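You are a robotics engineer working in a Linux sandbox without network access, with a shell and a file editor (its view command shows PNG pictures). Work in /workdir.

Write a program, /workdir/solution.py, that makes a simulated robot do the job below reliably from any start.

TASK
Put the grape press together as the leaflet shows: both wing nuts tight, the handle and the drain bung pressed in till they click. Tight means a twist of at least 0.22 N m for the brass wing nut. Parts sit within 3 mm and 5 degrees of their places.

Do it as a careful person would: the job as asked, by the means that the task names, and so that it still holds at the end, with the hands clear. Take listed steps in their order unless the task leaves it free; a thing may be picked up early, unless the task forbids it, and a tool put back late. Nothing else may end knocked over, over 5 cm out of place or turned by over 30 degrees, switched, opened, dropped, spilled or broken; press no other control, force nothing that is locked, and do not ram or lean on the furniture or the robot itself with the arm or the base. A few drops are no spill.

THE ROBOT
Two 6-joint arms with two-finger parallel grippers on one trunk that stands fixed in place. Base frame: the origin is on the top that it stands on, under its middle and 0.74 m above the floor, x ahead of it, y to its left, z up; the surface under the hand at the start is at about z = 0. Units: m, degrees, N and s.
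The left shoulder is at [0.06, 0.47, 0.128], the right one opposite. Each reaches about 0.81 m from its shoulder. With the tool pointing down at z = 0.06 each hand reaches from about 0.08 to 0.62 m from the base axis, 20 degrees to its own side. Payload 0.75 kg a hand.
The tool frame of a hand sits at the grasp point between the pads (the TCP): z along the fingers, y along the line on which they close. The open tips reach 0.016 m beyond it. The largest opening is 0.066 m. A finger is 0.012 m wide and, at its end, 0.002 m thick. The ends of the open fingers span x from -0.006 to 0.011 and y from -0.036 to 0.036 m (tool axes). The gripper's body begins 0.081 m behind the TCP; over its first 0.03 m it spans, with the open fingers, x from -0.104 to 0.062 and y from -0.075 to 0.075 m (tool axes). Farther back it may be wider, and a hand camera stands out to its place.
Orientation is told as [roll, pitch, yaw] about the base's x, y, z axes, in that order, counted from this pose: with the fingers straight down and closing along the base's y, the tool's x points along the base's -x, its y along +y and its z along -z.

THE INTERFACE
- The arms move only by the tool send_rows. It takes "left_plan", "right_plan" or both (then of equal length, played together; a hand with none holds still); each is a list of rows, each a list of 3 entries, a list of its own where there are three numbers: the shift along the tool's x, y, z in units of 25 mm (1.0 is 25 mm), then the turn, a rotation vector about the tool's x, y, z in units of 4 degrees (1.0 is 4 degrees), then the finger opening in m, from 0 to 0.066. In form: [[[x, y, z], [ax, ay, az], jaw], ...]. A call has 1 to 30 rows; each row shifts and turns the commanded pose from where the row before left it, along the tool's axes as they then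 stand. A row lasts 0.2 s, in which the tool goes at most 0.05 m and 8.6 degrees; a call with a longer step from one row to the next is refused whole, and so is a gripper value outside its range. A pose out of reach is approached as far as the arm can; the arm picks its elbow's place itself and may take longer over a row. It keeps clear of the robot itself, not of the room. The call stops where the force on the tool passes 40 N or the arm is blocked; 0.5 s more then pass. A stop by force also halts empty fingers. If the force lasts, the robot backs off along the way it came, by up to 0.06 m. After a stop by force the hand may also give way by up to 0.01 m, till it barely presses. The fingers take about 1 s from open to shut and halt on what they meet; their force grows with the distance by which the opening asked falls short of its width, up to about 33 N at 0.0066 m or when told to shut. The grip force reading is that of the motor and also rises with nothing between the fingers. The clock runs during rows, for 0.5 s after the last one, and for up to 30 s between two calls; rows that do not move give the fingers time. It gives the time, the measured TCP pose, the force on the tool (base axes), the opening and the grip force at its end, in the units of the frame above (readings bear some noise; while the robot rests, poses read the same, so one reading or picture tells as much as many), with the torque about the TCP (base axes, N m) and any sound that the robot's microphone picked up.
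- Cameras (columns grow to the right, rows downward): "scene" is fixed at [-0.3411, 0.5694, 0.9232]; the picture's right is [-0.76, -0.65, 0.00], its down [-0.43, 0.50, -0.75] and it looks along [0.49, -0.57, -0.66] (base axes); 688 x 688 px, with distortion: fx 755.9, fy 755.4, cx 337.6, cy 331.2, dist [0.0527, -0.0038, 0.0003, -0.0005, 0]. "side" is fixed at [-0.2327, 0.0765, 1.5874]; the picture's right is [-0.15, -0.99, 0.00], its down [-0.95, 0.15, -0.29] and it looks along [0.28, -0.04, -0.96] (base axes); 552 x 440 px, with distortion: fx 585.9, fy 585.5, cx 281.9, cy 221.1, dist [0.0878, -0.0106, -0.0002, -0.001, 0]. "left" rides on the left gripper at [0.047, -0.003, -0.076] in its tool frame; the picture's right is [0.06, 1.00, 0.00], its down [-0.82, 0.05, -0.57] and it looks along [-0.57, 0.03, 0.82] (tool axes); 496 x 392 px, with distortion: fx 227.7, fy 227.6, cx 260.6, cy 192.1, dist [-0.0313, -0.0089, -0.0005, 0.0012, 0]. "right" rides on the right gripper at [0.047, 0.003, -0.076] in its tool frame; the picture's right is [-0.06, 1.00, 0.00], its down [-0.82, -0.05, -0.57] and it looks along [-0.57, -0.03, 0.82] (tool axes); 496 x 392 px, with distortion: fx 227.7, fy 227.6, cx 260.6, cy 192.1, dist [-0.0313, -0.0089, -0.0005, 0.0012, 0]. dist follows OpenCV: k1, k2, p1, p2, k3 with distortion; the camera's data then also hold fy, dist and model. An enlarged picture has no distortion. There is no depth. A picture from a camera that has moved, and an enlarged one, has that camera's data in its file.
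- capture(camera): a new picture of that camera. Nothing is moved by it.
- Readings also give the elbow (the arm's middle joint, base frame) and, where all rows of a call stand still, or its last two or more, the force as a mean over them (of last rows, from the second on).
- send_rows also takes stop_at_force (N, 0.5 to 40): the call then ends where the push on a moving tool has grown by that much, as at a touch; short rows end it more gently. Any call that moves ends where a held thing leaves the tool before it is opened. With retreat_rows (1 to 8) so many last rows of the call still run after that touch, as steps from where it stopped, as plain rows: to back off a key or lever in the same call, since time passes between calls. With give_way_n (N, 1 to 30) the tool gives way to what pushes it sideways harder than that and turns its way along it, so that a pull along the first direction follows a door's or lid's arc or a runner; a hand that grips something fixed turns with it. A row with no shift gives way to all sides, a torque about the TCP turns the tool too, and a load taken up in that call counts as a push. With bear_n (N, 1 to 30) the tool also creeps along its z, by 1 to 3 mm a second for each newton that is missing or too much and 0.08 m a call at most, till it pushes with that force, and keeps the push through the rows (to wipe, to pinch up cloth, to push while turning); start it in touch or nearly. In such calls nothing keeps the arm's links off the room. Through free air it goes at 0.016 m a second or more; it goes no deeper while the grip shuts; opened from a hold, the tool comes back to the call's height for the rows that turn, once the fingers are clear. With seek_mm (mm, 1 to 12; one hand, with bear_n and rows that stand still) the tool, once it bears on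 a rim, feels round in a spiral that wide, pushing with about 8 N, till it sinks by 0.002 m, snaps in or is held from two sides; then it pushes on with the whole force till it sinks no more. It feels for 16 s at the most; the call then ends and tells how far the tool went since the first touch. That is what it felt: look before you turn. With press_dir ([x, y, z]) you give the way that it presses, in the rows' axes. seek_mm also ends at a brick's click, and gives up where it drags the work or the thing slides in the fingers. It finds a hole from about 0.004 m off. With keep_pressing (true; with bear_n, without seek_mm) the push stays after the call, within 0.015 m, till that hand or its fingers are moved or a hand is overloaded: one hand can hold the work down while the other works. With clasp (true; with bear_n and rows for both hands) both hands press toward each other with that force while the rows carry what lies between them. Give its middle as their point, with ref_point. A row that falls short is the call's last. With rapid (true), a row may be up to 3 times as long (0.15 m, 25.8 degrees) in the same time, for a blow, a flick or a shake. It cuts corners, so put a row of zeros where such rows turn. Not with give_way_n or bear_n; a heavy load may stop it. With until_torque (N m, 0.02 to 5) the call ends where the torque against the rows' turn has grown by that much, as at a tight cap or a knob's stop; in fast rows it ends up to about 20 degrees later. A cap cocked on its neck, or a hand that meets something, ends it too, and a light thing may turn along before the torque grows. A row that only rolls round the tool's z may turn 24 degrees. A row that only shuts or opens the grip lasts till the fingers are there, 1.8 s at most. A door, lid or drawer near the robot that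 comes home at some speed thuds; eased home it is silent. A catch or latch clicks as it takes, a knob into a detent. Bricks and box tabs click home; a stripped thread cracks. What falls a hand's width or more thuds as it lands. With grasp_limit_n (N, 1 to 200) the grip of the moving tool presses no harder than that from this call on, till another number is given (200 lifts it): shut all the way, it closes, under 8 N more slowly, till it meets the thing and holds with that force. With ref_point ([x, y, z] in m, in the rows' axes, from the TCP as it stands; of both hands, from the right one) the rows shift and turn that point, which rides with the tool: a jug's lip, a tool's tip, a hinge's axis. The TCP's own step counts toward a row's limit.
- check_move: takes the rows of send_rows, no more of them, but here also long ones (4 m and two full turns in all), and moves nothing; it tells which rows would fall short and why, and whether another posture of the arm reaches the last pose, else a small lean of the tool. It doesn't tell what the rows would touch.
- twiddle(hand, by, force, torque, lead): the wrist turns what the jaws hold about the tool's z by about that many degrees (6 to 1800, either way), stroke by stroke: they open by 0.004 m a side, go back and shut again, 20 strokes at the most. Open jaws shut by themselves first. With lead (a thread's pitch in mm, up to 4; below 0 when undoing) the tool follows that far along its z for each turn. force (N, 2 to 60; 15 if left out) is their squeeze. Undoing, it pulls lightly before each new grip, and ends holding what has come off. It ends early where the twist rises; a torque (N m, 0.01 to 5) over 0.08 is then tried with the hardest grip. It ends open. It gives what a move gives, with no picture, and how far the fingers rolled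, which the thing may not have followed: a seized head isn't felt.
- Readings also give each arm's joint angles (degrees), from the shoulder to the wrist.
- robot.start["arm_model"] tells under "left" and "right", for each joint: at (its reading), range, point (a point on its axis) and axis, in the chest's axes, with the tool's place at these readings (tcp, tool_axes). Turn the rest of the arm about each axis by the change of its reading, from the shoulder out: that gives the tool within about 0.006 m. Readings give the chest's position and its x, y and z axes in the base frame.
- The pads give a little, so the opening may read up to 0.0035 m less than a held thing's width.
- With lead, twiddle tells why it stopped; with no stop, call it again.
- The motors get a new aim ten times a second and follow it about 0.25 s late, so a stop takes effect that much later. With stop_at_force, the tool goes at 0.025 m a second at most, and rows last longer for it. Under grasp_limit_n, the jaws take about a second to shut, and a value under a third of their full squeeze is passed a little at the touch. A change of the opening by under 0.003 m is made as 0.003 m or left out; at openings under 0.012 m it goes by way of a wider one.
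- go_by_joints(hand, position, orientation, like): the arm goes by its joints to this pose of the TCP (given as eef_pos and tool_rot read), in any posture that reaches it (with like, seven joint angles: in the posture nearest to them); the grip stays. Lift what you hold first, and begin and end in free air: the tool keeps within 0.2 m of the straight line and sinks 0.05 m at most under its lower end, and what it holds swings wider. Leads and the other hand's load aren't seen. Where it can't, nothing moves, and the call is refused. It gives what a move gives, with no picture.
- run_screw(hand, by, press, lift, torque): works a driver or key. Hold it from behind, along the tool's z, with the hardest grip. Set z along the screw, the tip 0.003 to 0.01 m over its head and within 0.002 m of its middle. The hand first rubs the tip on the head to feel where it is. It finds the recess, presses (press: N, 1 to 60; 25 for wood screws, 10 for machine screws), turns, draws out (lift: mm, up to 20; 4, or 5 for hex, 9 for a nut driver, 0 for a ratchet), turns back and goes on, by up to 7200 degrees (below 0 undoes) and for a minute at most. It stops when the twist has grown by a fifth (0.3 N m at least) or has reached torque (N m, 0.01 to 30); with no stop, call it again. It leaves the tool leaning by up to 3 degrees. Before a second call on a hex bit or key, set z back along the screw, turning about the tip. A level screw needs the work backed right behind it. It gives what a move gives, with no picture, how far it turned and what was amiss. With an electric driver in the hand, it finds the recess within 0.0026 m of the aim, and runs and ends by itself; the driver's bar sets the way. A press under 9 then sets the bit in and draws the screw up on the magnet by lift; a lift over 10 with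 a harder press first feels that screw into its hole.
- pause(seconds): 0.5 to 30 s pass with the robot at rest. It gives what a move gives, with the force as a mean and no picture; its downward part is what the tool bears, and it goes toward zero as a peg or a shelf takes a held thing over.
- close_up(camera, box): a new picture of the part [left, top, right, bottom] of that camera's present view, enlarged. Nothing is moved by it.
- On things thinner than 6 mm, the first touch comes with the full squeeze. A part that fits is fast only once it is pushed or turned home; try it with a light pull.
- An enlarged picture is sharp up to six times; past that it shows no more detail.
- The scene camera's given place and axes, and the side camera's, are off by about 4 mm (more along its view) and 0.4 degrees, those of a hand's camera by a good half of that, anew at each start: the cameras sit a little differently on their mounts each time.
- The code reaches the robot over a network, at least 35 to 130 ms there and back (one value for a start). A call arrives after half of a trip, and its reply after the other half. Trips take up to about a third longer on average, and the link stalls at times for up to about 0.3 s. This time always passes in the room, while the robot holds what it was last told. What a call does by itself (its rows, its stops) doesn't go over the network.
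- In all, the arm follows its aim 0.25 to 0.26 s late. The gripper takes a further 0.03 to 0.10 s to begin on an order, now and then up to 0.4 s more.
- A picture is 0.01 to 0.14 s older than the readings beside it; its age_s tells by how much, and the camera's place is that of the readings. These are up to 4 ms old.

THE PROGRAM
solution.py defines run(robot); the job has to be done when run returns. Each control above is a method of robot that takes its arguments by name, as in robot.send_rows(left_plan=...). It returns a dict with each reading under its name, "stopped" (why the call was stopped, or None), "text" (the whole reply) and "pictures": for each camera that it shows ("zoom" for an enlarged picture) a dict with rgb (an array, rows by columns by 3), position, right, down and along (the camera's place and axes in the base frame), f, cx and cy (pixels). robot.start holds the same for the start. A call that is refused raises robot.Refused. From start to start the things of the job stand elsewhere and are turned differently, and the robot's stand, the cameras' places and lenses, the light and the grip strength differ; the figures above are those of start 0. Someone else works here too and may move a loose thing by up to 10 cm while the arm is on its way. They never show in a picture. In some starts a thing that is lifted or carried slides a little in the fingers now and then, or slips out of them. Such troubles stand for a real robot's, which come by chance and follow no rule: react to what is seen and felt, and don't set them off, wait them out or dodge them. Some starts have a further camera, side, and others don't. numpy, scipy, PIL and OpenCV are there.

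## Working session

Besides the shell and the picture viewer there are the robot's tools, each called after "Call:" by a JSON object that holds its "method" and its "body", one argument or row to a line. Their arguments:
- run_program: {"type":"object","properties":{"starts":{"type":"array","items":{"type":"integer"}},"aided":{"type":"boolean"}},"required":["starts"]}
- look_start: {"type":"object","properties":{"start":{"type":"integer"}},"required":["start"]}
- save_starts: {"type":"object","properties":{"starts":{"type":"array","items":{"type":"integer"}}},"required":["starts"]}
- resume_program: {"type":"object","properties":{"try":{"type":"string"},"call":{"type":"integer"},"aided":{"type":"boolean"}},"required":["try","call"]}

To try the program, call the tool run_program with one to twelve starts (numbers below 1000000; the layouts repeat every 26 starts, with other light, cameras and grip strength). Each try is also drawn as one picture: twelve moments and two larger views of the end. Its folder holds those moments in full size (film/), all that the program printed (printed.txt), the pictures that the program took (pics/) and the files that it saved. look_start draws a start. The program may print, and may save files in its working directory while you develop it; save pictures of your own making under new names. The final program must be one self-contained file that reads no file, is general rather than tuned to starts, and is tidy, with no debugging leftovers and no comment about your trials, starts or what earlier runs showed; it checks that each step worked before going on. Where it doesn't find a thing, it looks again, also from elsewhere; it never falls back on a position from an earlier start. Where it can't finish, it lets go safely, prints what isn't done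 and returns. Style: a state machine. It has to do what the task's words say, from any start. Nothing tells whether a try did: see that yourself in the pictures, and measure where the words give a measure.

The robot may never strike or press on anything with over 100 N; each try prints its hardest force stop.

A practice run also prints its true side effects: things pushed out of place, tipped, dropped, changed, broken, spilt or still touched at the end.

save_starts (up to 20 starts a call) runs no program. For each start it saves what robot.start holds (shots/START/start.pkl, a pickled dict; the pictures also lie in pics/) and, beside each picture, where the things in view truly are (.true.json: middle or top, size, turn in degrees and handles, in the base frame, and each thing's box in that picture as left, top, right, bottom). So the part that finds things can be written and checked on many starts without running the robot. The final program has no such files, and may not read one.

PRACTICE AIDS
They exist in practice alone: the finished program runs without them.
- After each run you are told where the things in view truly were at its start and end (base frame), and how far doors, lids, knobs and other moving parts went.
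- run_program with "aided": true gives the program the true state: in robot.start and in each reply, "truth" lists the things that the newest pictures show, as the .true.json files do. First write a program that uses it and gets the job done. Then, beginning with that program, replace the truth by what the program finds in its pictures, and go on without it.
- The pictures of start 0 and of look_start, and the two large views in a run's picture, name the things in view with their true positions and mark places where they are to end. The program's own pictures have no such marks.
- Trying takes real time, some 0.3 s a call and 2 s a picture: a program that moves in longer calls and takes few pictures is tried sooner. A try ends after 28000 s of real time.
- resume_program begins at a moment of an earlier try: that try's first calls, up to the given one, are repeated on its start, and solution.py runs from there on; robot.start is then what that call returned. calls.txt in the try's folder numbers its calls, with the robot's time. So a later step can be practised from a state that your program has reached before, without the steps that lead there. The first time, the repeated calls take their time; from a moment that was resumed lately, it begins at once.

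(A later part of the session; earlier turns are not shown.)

```bash
cd /workdir && ls && wc -l src/*
```

```text
__pycache__
build.py
core.py
dev.py
dims.py
ed.py
hooks.py
kin0.py
lg
mv.py
pics
py
runs
shots
solution.py
src
start0
tmp
tools_m.py
x_1.py
x_10.py
x_11.py
x_2.py
x_3.py
x_4.py
x_5.py
x_6.py
x_7.py
x_8.py
x_9.py
x_steps.py
x_survey.py
  115 src/a_geom.py
  145 src/b_mesh.py
  203 src/c_parts.py
  329 src/d_vision.py
  279 src/e_arm.py
  123 src/f_space.py
  184 src/g_find.py
  133 src/h_cell.py
  135 src/i_plan.py
  163 src/j_hands.py
  133 src/k_job.py
 1942 total
```

```bash
cd /workdir && cat src/a_geom.py src/b_mesh.py src/c_parts.py
```

```text
"""Assembles the grape press with both arms.

The program is a state machine.  Every part is found by fitting a small mesh
model to the pictures.  The hand cameras' views of the bolted base calibrate
each arm, and a friction model of the joints lets it stop where it is wanted.
"""
import itertools
import math

import cv2
import numpy as np
from scipy.ndimage import distance_transform_edt
from scipy.optimize import linear_sum_assignment
from scipy.spatial import ConvexHull
from scipy.spatial.transform import Rotation

MM = 1e-3
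DEG = math.pi / 180
UP = np.array([0.0, 0.0, 1.0])
HANDS = ("left", "right")


# ---------------------------------------------------------------- poses

def rot_x(a):
    c, s = math.cos(a), math.sin(a)
    return np.array([[1, 0, 0], [0, c, -s], [0, s, c]])


def rot_y(a):
    c, s = math.cos(a), math.sin(a)
    return np.array([[c, 0, s], [0, 1, 0], [-s, 0, c]])


def rot_z(a):
    c, s = math.cos(a), math.sin(a)
    return np.array([[c, -s, 0], [s, c, 0], [0, 0, 1]])


def turn(w):
    """Rotation matrix of a rotation vector."""
    x, y, z = w
    a = math.sqrt(x * x + y * y + z * z)
    K = np.array([[0, -z, y], [z, 0, -x], [-y, x, 0]])
    if a < 1e-9:
        return np.eye(3) + K
    return np.eye(3) + math.sin(a) / a * K + (1 - math.cos(a)) / (a * a) * K @ K


def turn_vector(R):
    return Rotation.from_matrix(R).as_rotvec()


def pose(p=(0, 0, 0), R=None):
    T = np.eye(4)
    T[:3, 3] = p
    if R is not None:
        T[:3, :3] = R
    return T


def flat_pose(x, y, yaw=0.0, z=0.0):
    return pose((x, y, z), rot_z(yaw))


def inverse(T):
    return pose(-T[:3, :3].T @ T[:3, 3], T[:3, :3].T)


def place(T, points):
    return np.asarray(points, float) @ T[:3, :3].T + T[:3, 3]


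def nudged(T, v):
    """T shifted by v[:3] and turned about its own origin by v[3:], in the outer axes."""
    return pose(T[:3, 3] + v[:3], turn(v[3:6]) @ T[:3, :3])


def offset(A, B):
    """The nudge that takes pose A to pose B."""
    return np.r_[B[:3, 3] - A[:3, 3], turn_vector(B[:3, :3] @ A[:3, :3].T)]


def shifted(T, d):
    return pose(T[:3, 3] + d, T[:3, :3])


def raised(T, dz):
    return shifted(T, UP * dz)


def spun(T, point, angle):
    """T turned about the upright line through a point."""
    return pose(point, rot_z(angle)) @ pose(-point) @ T


def yaw_of(T):
    return math.atan2(T[1, 0], T[0, 0])


def tilt_of(T):
    return math.acos(min(1.0, max(-1.0, T[2, 2])))


def wrap(a, period=2 * math.pi):
    return (a + period / 2) % period - period / 2


def norm(v):
    return float(np.linalg.norm(v))


def unit(v):
    return np.asarray(v, float) / max(norm(v), 1e-12)


# ---------------------------------------------------------------- meshes and solids

RED, OAK, BLACK, TIN, BRASS, PAPER, STEEL = range(7)


class Mesh:
    """Triangles with their materials, and the edges that may show in a picture.

    An edge holds its two corners and the normals of the faces beside it.  The
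    rim of a hole is an edge on a face, with the dark side to its left.
    """

    def __init__(self, corners, faces, material, edges=None, normals=None, rim=None, edge_material=None):
        self.corners = np.asarray(corners, float)
        self.faces = np.asarray(faces, int).reshape(-1, 3)
        self.material = np.broadcast_to(material, len(self.faces))
        if edges is None:
            edges, normals = self._find_edges()
            rim = np.zeros(len(edges), bool)
            edge_material = np.full(len(edges), material)
        self.edges, self.normals, self.rim, self.edge_material = edges, normals, rim, edge_material

    def _find_edges(self):
        a, b, c = (self.corners[self.faces[:, k]] for k in range(3))
        n = np.cross(b - a, c - a)
        n /= np.maximum(np.linalg.norm(n, axis=1, keepdims=True), 1e-18)
        left = {(f[k], f[(k + 1) % 3]): i for i, f in enumerate(self.faces.tolist()) for k in range(3)}
        found = [(u, v, i, left[v, u]) for (u, v), i in left.items()
                 if u < v and (v, u) in left and n[i] @ n[left[v, u]] < 0.99999]
        found = np.array(found)
        return found[:, :2], n[found[:, 2:]]

    def moved(self, p=(0, 0, 0), R=np.eye(3)):
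        return Mesh(self.corners @ R.T + p, self.faces, self.material, self.edges,
                    self.normals @ R.T, self.rim, self.edge_material)


def joined(*meshes):
    first = np.cumsum([0] + [len(m.corners) for m in meshes])
    return Mesh(np.vstack([m.corners for m in meshes]),
                np.vstack([m.faces + k for m, k in zip(meshes, first)]),
                np.concatenate([m.material for m in meshes]),
                np.vstack([m.edges + k for m, k in zip(meshes, first)]),
                np.vstack([m.normals for m in meshes]),
                np.concatenate([m.rim for m in meshes]),
                np.concatenate([m.edge_material for m in meshes]))


def hull(points, material):
    points = np.asarray(points, float)
    h = ConvexHull(points)
    faces = h.simplices.copy()
    a, b, c = (points[faces[:, k]] for k in range(3))
    inward = np.einsum("ij,ij->i", np.cross(b - a, c - a), h.equations[:, :3]) < 0
    faces[inward] = faces[inward][:, ::-1]
    return Mesh(points, faces, material)


def loft(rings, material, closed=False):
    """A skin over equally long rings of points, each running anticlockwise."""
    n, count = len(rings[0]), len(rings)
    faces = []
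    for r in range(count if closed else count - 1):
        lo, hi = r * n, (r + 1) % count * n
        for k in range(n):
            j = (k + 1) % n
            faces += [(lo + k, lo + j, hi + j), (lo + k, hi + j, hi + k)]
    if not closed:
        top = (count - 1) * n
        for k in range(1, n - 1):
            faces += [(0, k + 1, k), (top, top + k, top + k + 1)]
    return Mesh(np.vstack(rings), faces, material)


def circle(r, z, n=24, phase=0.0):
    a = phase + np.arange(n) * 2 * math.pi / n
    return np.stack([r * np.cos(a), r * np.sin(a), np.full(n, z)], 1)


def oblong(x, y, z, bevel=0.0):
    """An x by y rectangle at height z, its corners cut by the bevel."""
    x, y = x / 2, y / 2
    if not bevel:
        return np.array([(x, -y, z), (x, y, z), (-x, y, z), (-x, -y, z)])
    u, v = x - bevel, y - bevel
    return np.array([(x, -v, z), (x, v, z), (u, y, z), (-u, y, z), (-x, v, z), (-x, -v, z), (-u, -y, z), (u, -y, z)])


def lathe(profile, material, n=24, closed=False, phase=0.0):
    return loft([circle(r, z, n, phase) for r, z in profile], material, closed)


def block(x, y, z0, z1, material, bevel=0.0):
    if not bevel:
        return loft([oblong(x, y, z0), oblong(x, y, z1)], material)
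    b, small = bevel, (x - 2 * bevel, y - 2 * bevel)
    return loft([oblong(*small, z0, b / 20), oblong(x, y, z0 + b, b), oblong(x, y, z1 - b, b),
                 oblong(*small, z1, b / 20)], material)


def hole(ring, material):
    """The rim of a hole in a face that looks along +z."""
    n = len(ring)
    edges = np.stack([np.arange(n), (np.arange(n) + 1) % n], 1)
    return Mesh(ring, [], material, edges, np.tile(UP, (n, 2, 1)), np.ones(n, bool), np.full(n, material))


def in_mm(*meshes):
    m = joined(*meshes)
    m.corners = m.corners * MM
    return m



class Solid:
    """A box, or a tube about its z axis, in some frame."""

    def __init__(self, T, half, bore=None):
        self.T, self.half, self.bore = T, np.asarray(half, float), bore
        reach = np.abs(T[:3, :3]) @ self.half
        self.low, self.high = T[:3, 3] - reach, T[:3, 3] + reach

    def moved(self, T):
        return Solid(T @ self.T, self.half, self.bore)

    def distance(self, points):
        local = (points - self.T[:3, 3]) @ self.T[:3, :3]
        if self.bore is None:
            d = np.abs(local) - self.half
        else:
            r = np.hypot(local[:, 0], local[:, 1])
            d = np.stack([np.maximum(r - self.half[0], self.bore - r if self.bore else -1.0),
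                          np.abs(local[:, 2]) - self.half[2]], 1)
        return np.linalg.norm(np.maximum(d, 0), axis=1) + np.minimum(d.max(1), 0)


def box(x, y, z0, z1, at=(0, 0)):
    """A box from sizes in mm."""
    return Solid(pose(np.r_[at, (z0 + z1) / 2] * MM), np.array([x, y, z1 - z0]) * MM / 2)


def tube(radius, z0, z1, bore=0.0, at=(0, 0)):
    """A cylinder or tube from sizes in mm."""
    return Solid(pose(np.r_[at, (z0 + z1) / 2] * MM), np.array([radius, radius, (z1 - z0) / 2]) * MM, bore * MM)


# ---------------------------------------------------------------- the parts (sizes in mm)

POST_Y, SLOT_RADIUS, DECK_Z = 94.0, 58.0, 31.0
SLEEVE_Z, SHOULDER_Z, STUD_Z = 62.8, 160.0, 189.0
DRAIN_X, SPOUT_Z = -106.0, 22.5
SLOT_ANGLES = [(15 + 30 * k) * DEG for k in range(12)]
STAVE_LENGTH, SLOT_FLOOR_Z, RACK_FLOOR_Z = 115.0, 12.8, 8.0
BAR_Z, SQUARE_Z = 39.0, 87.0
POCKETS = [(x, y) for x in (-46, 0, 46) for y in (-26, 26)]
PINCH = np.array([3.0, 0, 10.0])
X, Y, Z = np.eye(3)


class Grip:
    """The tool's pose in a part's frame, with the part's width there and the opening that clears it.

    `cost` rates the grip for carrying, and `fitting` is what it costs more to fit the part with it.
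    """

    def __init__(self, point, closing, along, tilt, width, opening, cost=0.0, fitting=0.0, pinch=PINCH):
        axes = np.stack([np.cross(closing, along), closing, along], 1) @ rot_y(-tilt * DEG)
        self.T = pose(np.asarray(point) * MM, axes) @ pose(-pinch * MM)
        self.width, self.opening, self.cost, self.fitting = width * MM, opening * MM, cost, fitting
        self.release = min(self.opening, self.width + 9 * MM)


class Kind:
    """A sort of thing: its looks, its bulk, the poses it rests in and the ways to hold it.

    `turns` tells how often it looks the same in one turn about its z axis; 0 stands for round.
    """

    def __init__(self, name, pieces, solids, turns, rests=(np.eye(4),), mass=0.0, centre_z=0.0, grips=()):
        self.name, self.mesh, self.solids, self.turns, self.rests = name, in_mm(*pieces), solids, turns, rests
        self.mass, self.centre, self.grips = mass, Z * centre_z * MM, grips
        a, b = (self.mesh.corners[self.mesh.edges[:, k]] for k in (0, 1))
        points = np.vstack([np.linspace(u, v, 2 + int(norm(v - u) / 0.007)) for u, v in zip(a, b)])
        points = points[np.argsort(-np.linalg.norm(points - self.centre, axis=1))]
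        points = points[np.unique(np.round(points / 0.007), axis=0, return_index=True)[1]]
        self.balls = np.column_stack([points, np.zeros(len(points))])
        self.radius = float(np.linalg.norm(points - self.centre, axis=1).max())

    def alike(self, T):
        """The poses that cannot be told from T."""
        count = self.turns or 24
        if not self.turns and abs(T[2, 2]) < 0.7:
            T = T @ flat_pose(0, 0, math.atan2(T[2, 1], T[2, 0]))
        return [T @ flat_pose(0, 0, 2 * math.pi * k / count) for k in range(count)]


def around(count):
    return [rot_z(2 * math.pi * k / count) @ X for k in range(count)]


def base_kind():
    pieces = [lathe([(81.5, 0), (81.5, 21), (79.5, 21), (79.5, 8), (60, 8), (60, 0)], RED, 48, closed=True),
              lathe([(72.8, 5), (72.8, DECK_Z)], RED, 12),
              block(43, 32, 0, SPOUT_Z, RED).moved((-100.5, 0, 0)),
              hole(circle(5.1, SPOUT_Z, 16) + (DRAIN_X, 0, 0), RED)]
    slot = hole(oblong(12.1, 23.2, DECK_Z) + (SLOT_RADIUS, 0, 0), RED)
    pieces += [slot.moved(R=rot_z(a)) for a in SLOT_ANGLES]
    solids = [tube(81.5, 0, 21), tube(72, 0, DECK_Z), box(43, 32, 0, SPOUT_Z, (-100.5, 0)), box(37, 261, 0, 12)]
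    for side in (1, -1):
        post = joined(lathe([(9.7, 5), (9.7, SLEEVE_Z)], RED, 16), lathe([(6, 58), (6, SHOULDER_Z)], STEEL, 16),
                      lathe([(4, 155), (4, STUD_Z - 1), (3, STUD_Z)], STEEL, 16))
        pieces += [post.moved((0, side * POST_Y, 0)), block(37, 60.6, 0, 12, RED).moved((0, side * 100.3, 0))]
        solids += [tube(r, 0, z, at=(0, side * POST_Y)) for r, z in ((9.7, SLEEVE_Z), (6, SHOULDER_Z), (4, STUD_Z))]
    return Kind("base", pieces, solids, 1)


def stave_kind():
    grips = [Grip((0, 0, STAVE_LENGTH - 8), closing, -Z, tilt, width, width + 14, cost + abs(tilt - 8) / 40)
             for closing, width, cost in ((X, 12, 0), (Y, 23, 0.4)) for tilt in (-8, 0, 8, 16, 24, 32)]
    rings = [oblong(9.2, 20.2, 0, 0.05), oblong(12, 23, 2.2, 1.4), oblong(12, 23, STAVE_LENGTH - 1.4, 1.4),
             oblong(9.2, 20.2, STAVE_LENGTH, 0.05)]
    return Kind("stave", [loft(rings, OAK)], [box(12, 23, 0, STAVE_LENGTH)], 2,
                mass=0.025, centre_z=STAVE_LENGTH / 2, grips=grips)


def rack_kind(full):
    pieces = [block(136, 97, 0, RACK_FLOOR_Z, OAK)] + [block(29.7, 36.8, 4, 28, OAK).moved((*at, 0)) for at in POCKETS]
    if full:
        pieces += [block(12, 23, RACK_FLOOR_Z, RACK_FLOOR_Z + STAVE_LENGTH, OAK, 1.5).moved((*at, 0)) for at in POCKETS]
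    return Kind("rack", pieces, [box(136, 97, 0, RACK_FLOOR_Z), box(122, 89, 0, 28)], 2, centre_z=40 if full else 14)


def hoop_kind():
    pieces = [lathe([(69.5, 0), (69.5, 16), (66, 16), (66, 0)], BLACK, 48, closed=True)]
    for side in (1, -1):
        pieces += [block(40, 26, 0, 16, BLACK).moved((side * 88, 0, 0)), hole(circle(6.7, 16, 16) + (side * POST_Y, 0, 0), BLACK)]
    grips = [Grip((87, 0, 14), closing, -Z, tilt, 42, 56, abs(tilt - 5) / 40) for closing in (X, -X) for tilt in (0, 15, 30)]
    return Kind("eared hoop", pieces, [tube(69.5, 0, 16, 66), box(40, 26, 0, 16, (88, 0)), box(40, 26, 0, 16, (-88, 0))],
                2, mass=0.15, centre_z=8, grips=grips)


def top_kind():
    pieces = [lathe([(69.5, 0), (69.5, 19), (54.6, 19), (54.6, 16), (66, 16), (66, 0)], TIN, 48, closed=True)]
    grips = [Grip((62, 0, 18), closing, -Z, tilt, 15, 31, abs(tilt - 10) / 40) for closing in (X, -X) for tilt in (0, 12, 24)]
    return Kind("top hoop", pieces, [tube(69.5, 0, 19, 66), tube(69.5, 16, 19, 54.6)], 0, mass=0.12, centre_z=12, grips=grips)


def follower_kind():
    pieces = [lathe([(47.5, 0), (50.5, 3), (50.5, 14)], OAK, 48), lathe([(15, 5), (15, 83.6)], OAK),
              lathe([(11, 80), (11, 84)], STEEL)]
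    grips = [Grip((0, 0, 73), Y, -Z, tilt, 30, 46, abs(tilt - 8) / 40) for tilt in (-10, 0, 10, 20, 30, 40)]
    return Kind("follower", pieces, [tube(50.5, 0, 14), tube(15, 0, 84)], 0, mass=0.12, centre_z=25, grips=grips)


def beam_kind():
    pieces = [block(220, 26, BAR_Z, BAR_Z + 16, RED), lathe([(17, 35), (17, 59), (14.5, 62)], RED),
              lathe([(7.5, 0), (7.5, 72)], STEEL, 16), block(10, 10, 60, SQUARE_Z, STEEL)]
    pieces += [hole(circle(4.4, BAR_Z + 16, 16) + (side * POST_Y, 0, 0), RED) for side in (1, -1)]
    grips = [Grip((0, 0, 50), Y, -Z, tilt, 34, 52, abs(tilt - 10) / 40, 30) for tilt in (-10, 0, 10, 20, 30, 40)]
    grips += [Grip((0, 0, 80), X, -Z, tilt, 10, 26, abs(tilt - 10) / 40) for tilt in (-10, 0, 10, 20, 30, 40)]
    return Kind("beam", pieces, [box(220, 26, BAR_Z, BAR_Z + 16), tube(17, 35, 62), tube(8, 0, SQUARE_Z)], 2,
                (np.eye(4), pose(Z * 12 * MM)), mass=0.3, centre_z=46, grips=grips)


def nut_kind():
    wing = [(8.5, 1), (16, 4.1), (20.3, 13), (19.4, 21.1), (12.9, 22.1), (8.5, 10.9)]
    wing = loft([np.array([(x, y, z) for x, z in wing]) for y in (2.2, -2.2)], BRASS)
    pieces = [lathe([(9.3, 0), (9.3, 11)], BRASS), hole(circle(4.2, 11, 12), BRASS), wing, wing.moved(R=rot_z(math.pi))]
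    grips = [Grip((0, 0, 13), X, -Z, 0, 40.4, 54, pinch=7 * Z)]
    grips += [Grip((0, 0, 15), X, -Z, tilt, 40.4, 56, tilt / 30, 30) for tilt in (15, 30, 42)]
    return Kind("wing nut", pieces, [tube(9.3, 0, 11), box(40.4, 4.4, 3, 22)], 2, mass=0.03, centre_z=9, grips=grips)


def handle_kind():
    barrel = lathe([(5, 8), (8.1, 21.3), (9, 46), (7, 54.3)], OAK, 16)
    pieces = [block(23.4, 24, 15.4, 30.2, BLACK, 1), block(24, 24, 0, 15.8, BLACK),
              hole(oblong(10.5, 10.5, 0), BLACK).moved(R=rot_x(math.pi))]
    pieces += [barrel.moved((0, 0, 20.4), rot_y(side * 90 * DEG)) for side in (1, -1)]
    grips = [Grip((side * 30, 0, 20.4), rot_x(roll * DEG) @ Z * side, rot_x(roll * DEG) @ -Y, tilt, 16.8, 29,
                  abs(tilt) / 60 + abs(roll) / 60) for side in (1, -1) for roll in (0, 12, 24) for tilt in (-30, -15, 0, 15, 30, 45)]
    return Kind("handle", pieces, [box(24, 24, 0, 30), box(108, 16, 12.4, 28.4)], 2,
                (pose((0, 18 * MM, 12 * MM), rot_x(90 * DEG)),), mass=0.08, centre_z=18, grips=grips)


def bung_kind():
    pieces = [lathe([(9, 12), (9, 30), (7, 32)], OAK), lathe([(4, 0), (5, 2.2), (5, 14)], OAK, 16)]
    grips = [Grip((0, 0, 25), Y, -Z, tilt, 18, 34, abs(tilt - 45) / 40, 0, PINCH + 3.5 * Z) for tilt in (-55, -45, 35, 45, 55, 62)]
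    return Kind("bung", pieces, [tube(9, 12, 32), tube(5, 0, 12)], 0,
                (pose((-20 * MM, 0, 9 * MM), rot_y(90 * DEG)),), mass=0.005, centre_z=20, grips=grips)


def cradle_kind():
    pieces = [block(164, 52, 0, 6, OAK)]
    for x in (66, -66):
        pieces += [block(20, 44, 3, 48, OAK).moved((x, 0, 0))] + [block(20, 8, 45, 54, OAK).moved((x, y, 0)) for y in (18, -18)]
    return Kind("cradle", pieces, [box(164, 52, 0, 6), box(20, 44, 0, 54, (66, 0)), box(20, 44, 0, 54, (-66, 0))], 2, centre_z=20)


def leaflet_kind():
    slope = pose(R=rot_y(28 * DEG))
    return Kind("leaflet", [block(2, 421, 0, 292, PAPER).moved(R=slope[:3, :3])],
                [box(40, 431, 0, 297, (15, 0)).moved(slope), box(160, 431, 0, 30, (80, 0))], 1, centre_z=100)


BASE, STAVE, RACK, FULL_RACK, HOOP, TOP = base_kind(), stave_kind(), rack_kind(False), rack_kind(True), hoop_kind(), top_kind()
FOLLOWER, BEAM, NUT, HANDLE, BUNG, CRADLE = follower_kind(), beam_kind(), nut_kind(), handle_kind(), bung_kind(), cradle_kind()
LEAFLET = leaflet_kind()
BLOCK = Kind("block", [block(40, 40, 0, 20, OAK), hole(circle(5.3, 20, 16), OAK)], [box(40, 40, 0, 20)], 4, centre_z=10)


class Seat:
    """A place in the press: the part's pose in the base's frame, and the heights over it at which the part may catch.

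    Where the fingers cannot follow a part all the way down, they let go at the height `free` and it slides home.
    """

    def __init__(self, name, kind, x, y, z, yaw, gates, free=None):
        self.name, self.kind, self.T = name, kind, flat_pose(x * MM, y * MM, yaw, z * MM)
        self.slide = 0.0 if free is None else (free - z) * MM
        self.gates = [(gate - z) * MM - self.slide for gate in gates]
        self.lift = self.gates[0] + 8 * MM


STAVE_TOP_Z, BEAM_Z = SLOT_FLOOR_Z + STAVE_LENGTH, SHOULDER_Z - BAR_Z
SLOTS = [Seat(f"stave {k + 1}", STAVE, SLOT_RADIUS * math.cos(a), SLOT_RADIUS * math.sin(a), SLOT_FLOOR_Z, a, [DECK_Z])
         for k, a in enumerate(np.take(SLOT_ANGLES, [2, 3, 8, 9, 1, 4, 7, 10, 0, 5, 6, 11]))]
HOOP_SEAT = Seat("eared hoop", HOOP, 0, 0, SLEEVE_Z, 90 * DEG, [STUD_Z, SHOULDER_Z, STAVE_TOP_Z], STAVE_TOP_Z - 5)
TOP_SEAT = Seat("top hoop", TOP, 0, 0, STAVE_TOP_Z - 16, 0, [STAVE_TOP_Z], STAVE_TOP_Z - 8)
FOLLOWER_SEAT = Seat("follower", FOLLOWER, 0, 0, DECK_Z, 0, [STAVE_TOP_Z + 3])
BEAM_SEAT = Seat("beam", BEAM, 0, 0, BEAM_Z, 90 * DEG, [STUD_Z - BAR_Z])
NUT_SEATS = [Seat(f"{hand} wing nut", NUT, 0, side * POST_Y, SHOULDER_Z + 16, 0, [STUD_Z]) for hand, side in zip(HANDS, (1, -1))]
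HANDLE_SEAT = Seat("handle", HANDLE, 0, 0, BEAM_Z + SQUARE_Z - 15, 90 * DEG, [BEAM_Z + SQUARE_Z])
BUNG_SEAT = Seat("bung", BUNG, DRAIN_X, 0, SPOUT_Z - 12, 0, [SPOUT_Z])


class Thing:
    """One thing on the bench, in a hand or in the press."""

    def __init__(self, kind, T):
        self.kind, self.T, self.seat = kind, T, None

    @property
    def centre(self):
        return place(self.T, self.kind.centre)

    def solids(self, T=None):
        return [solid.moved(self.T if T is None else T) for solid in self.kind.solids]
```

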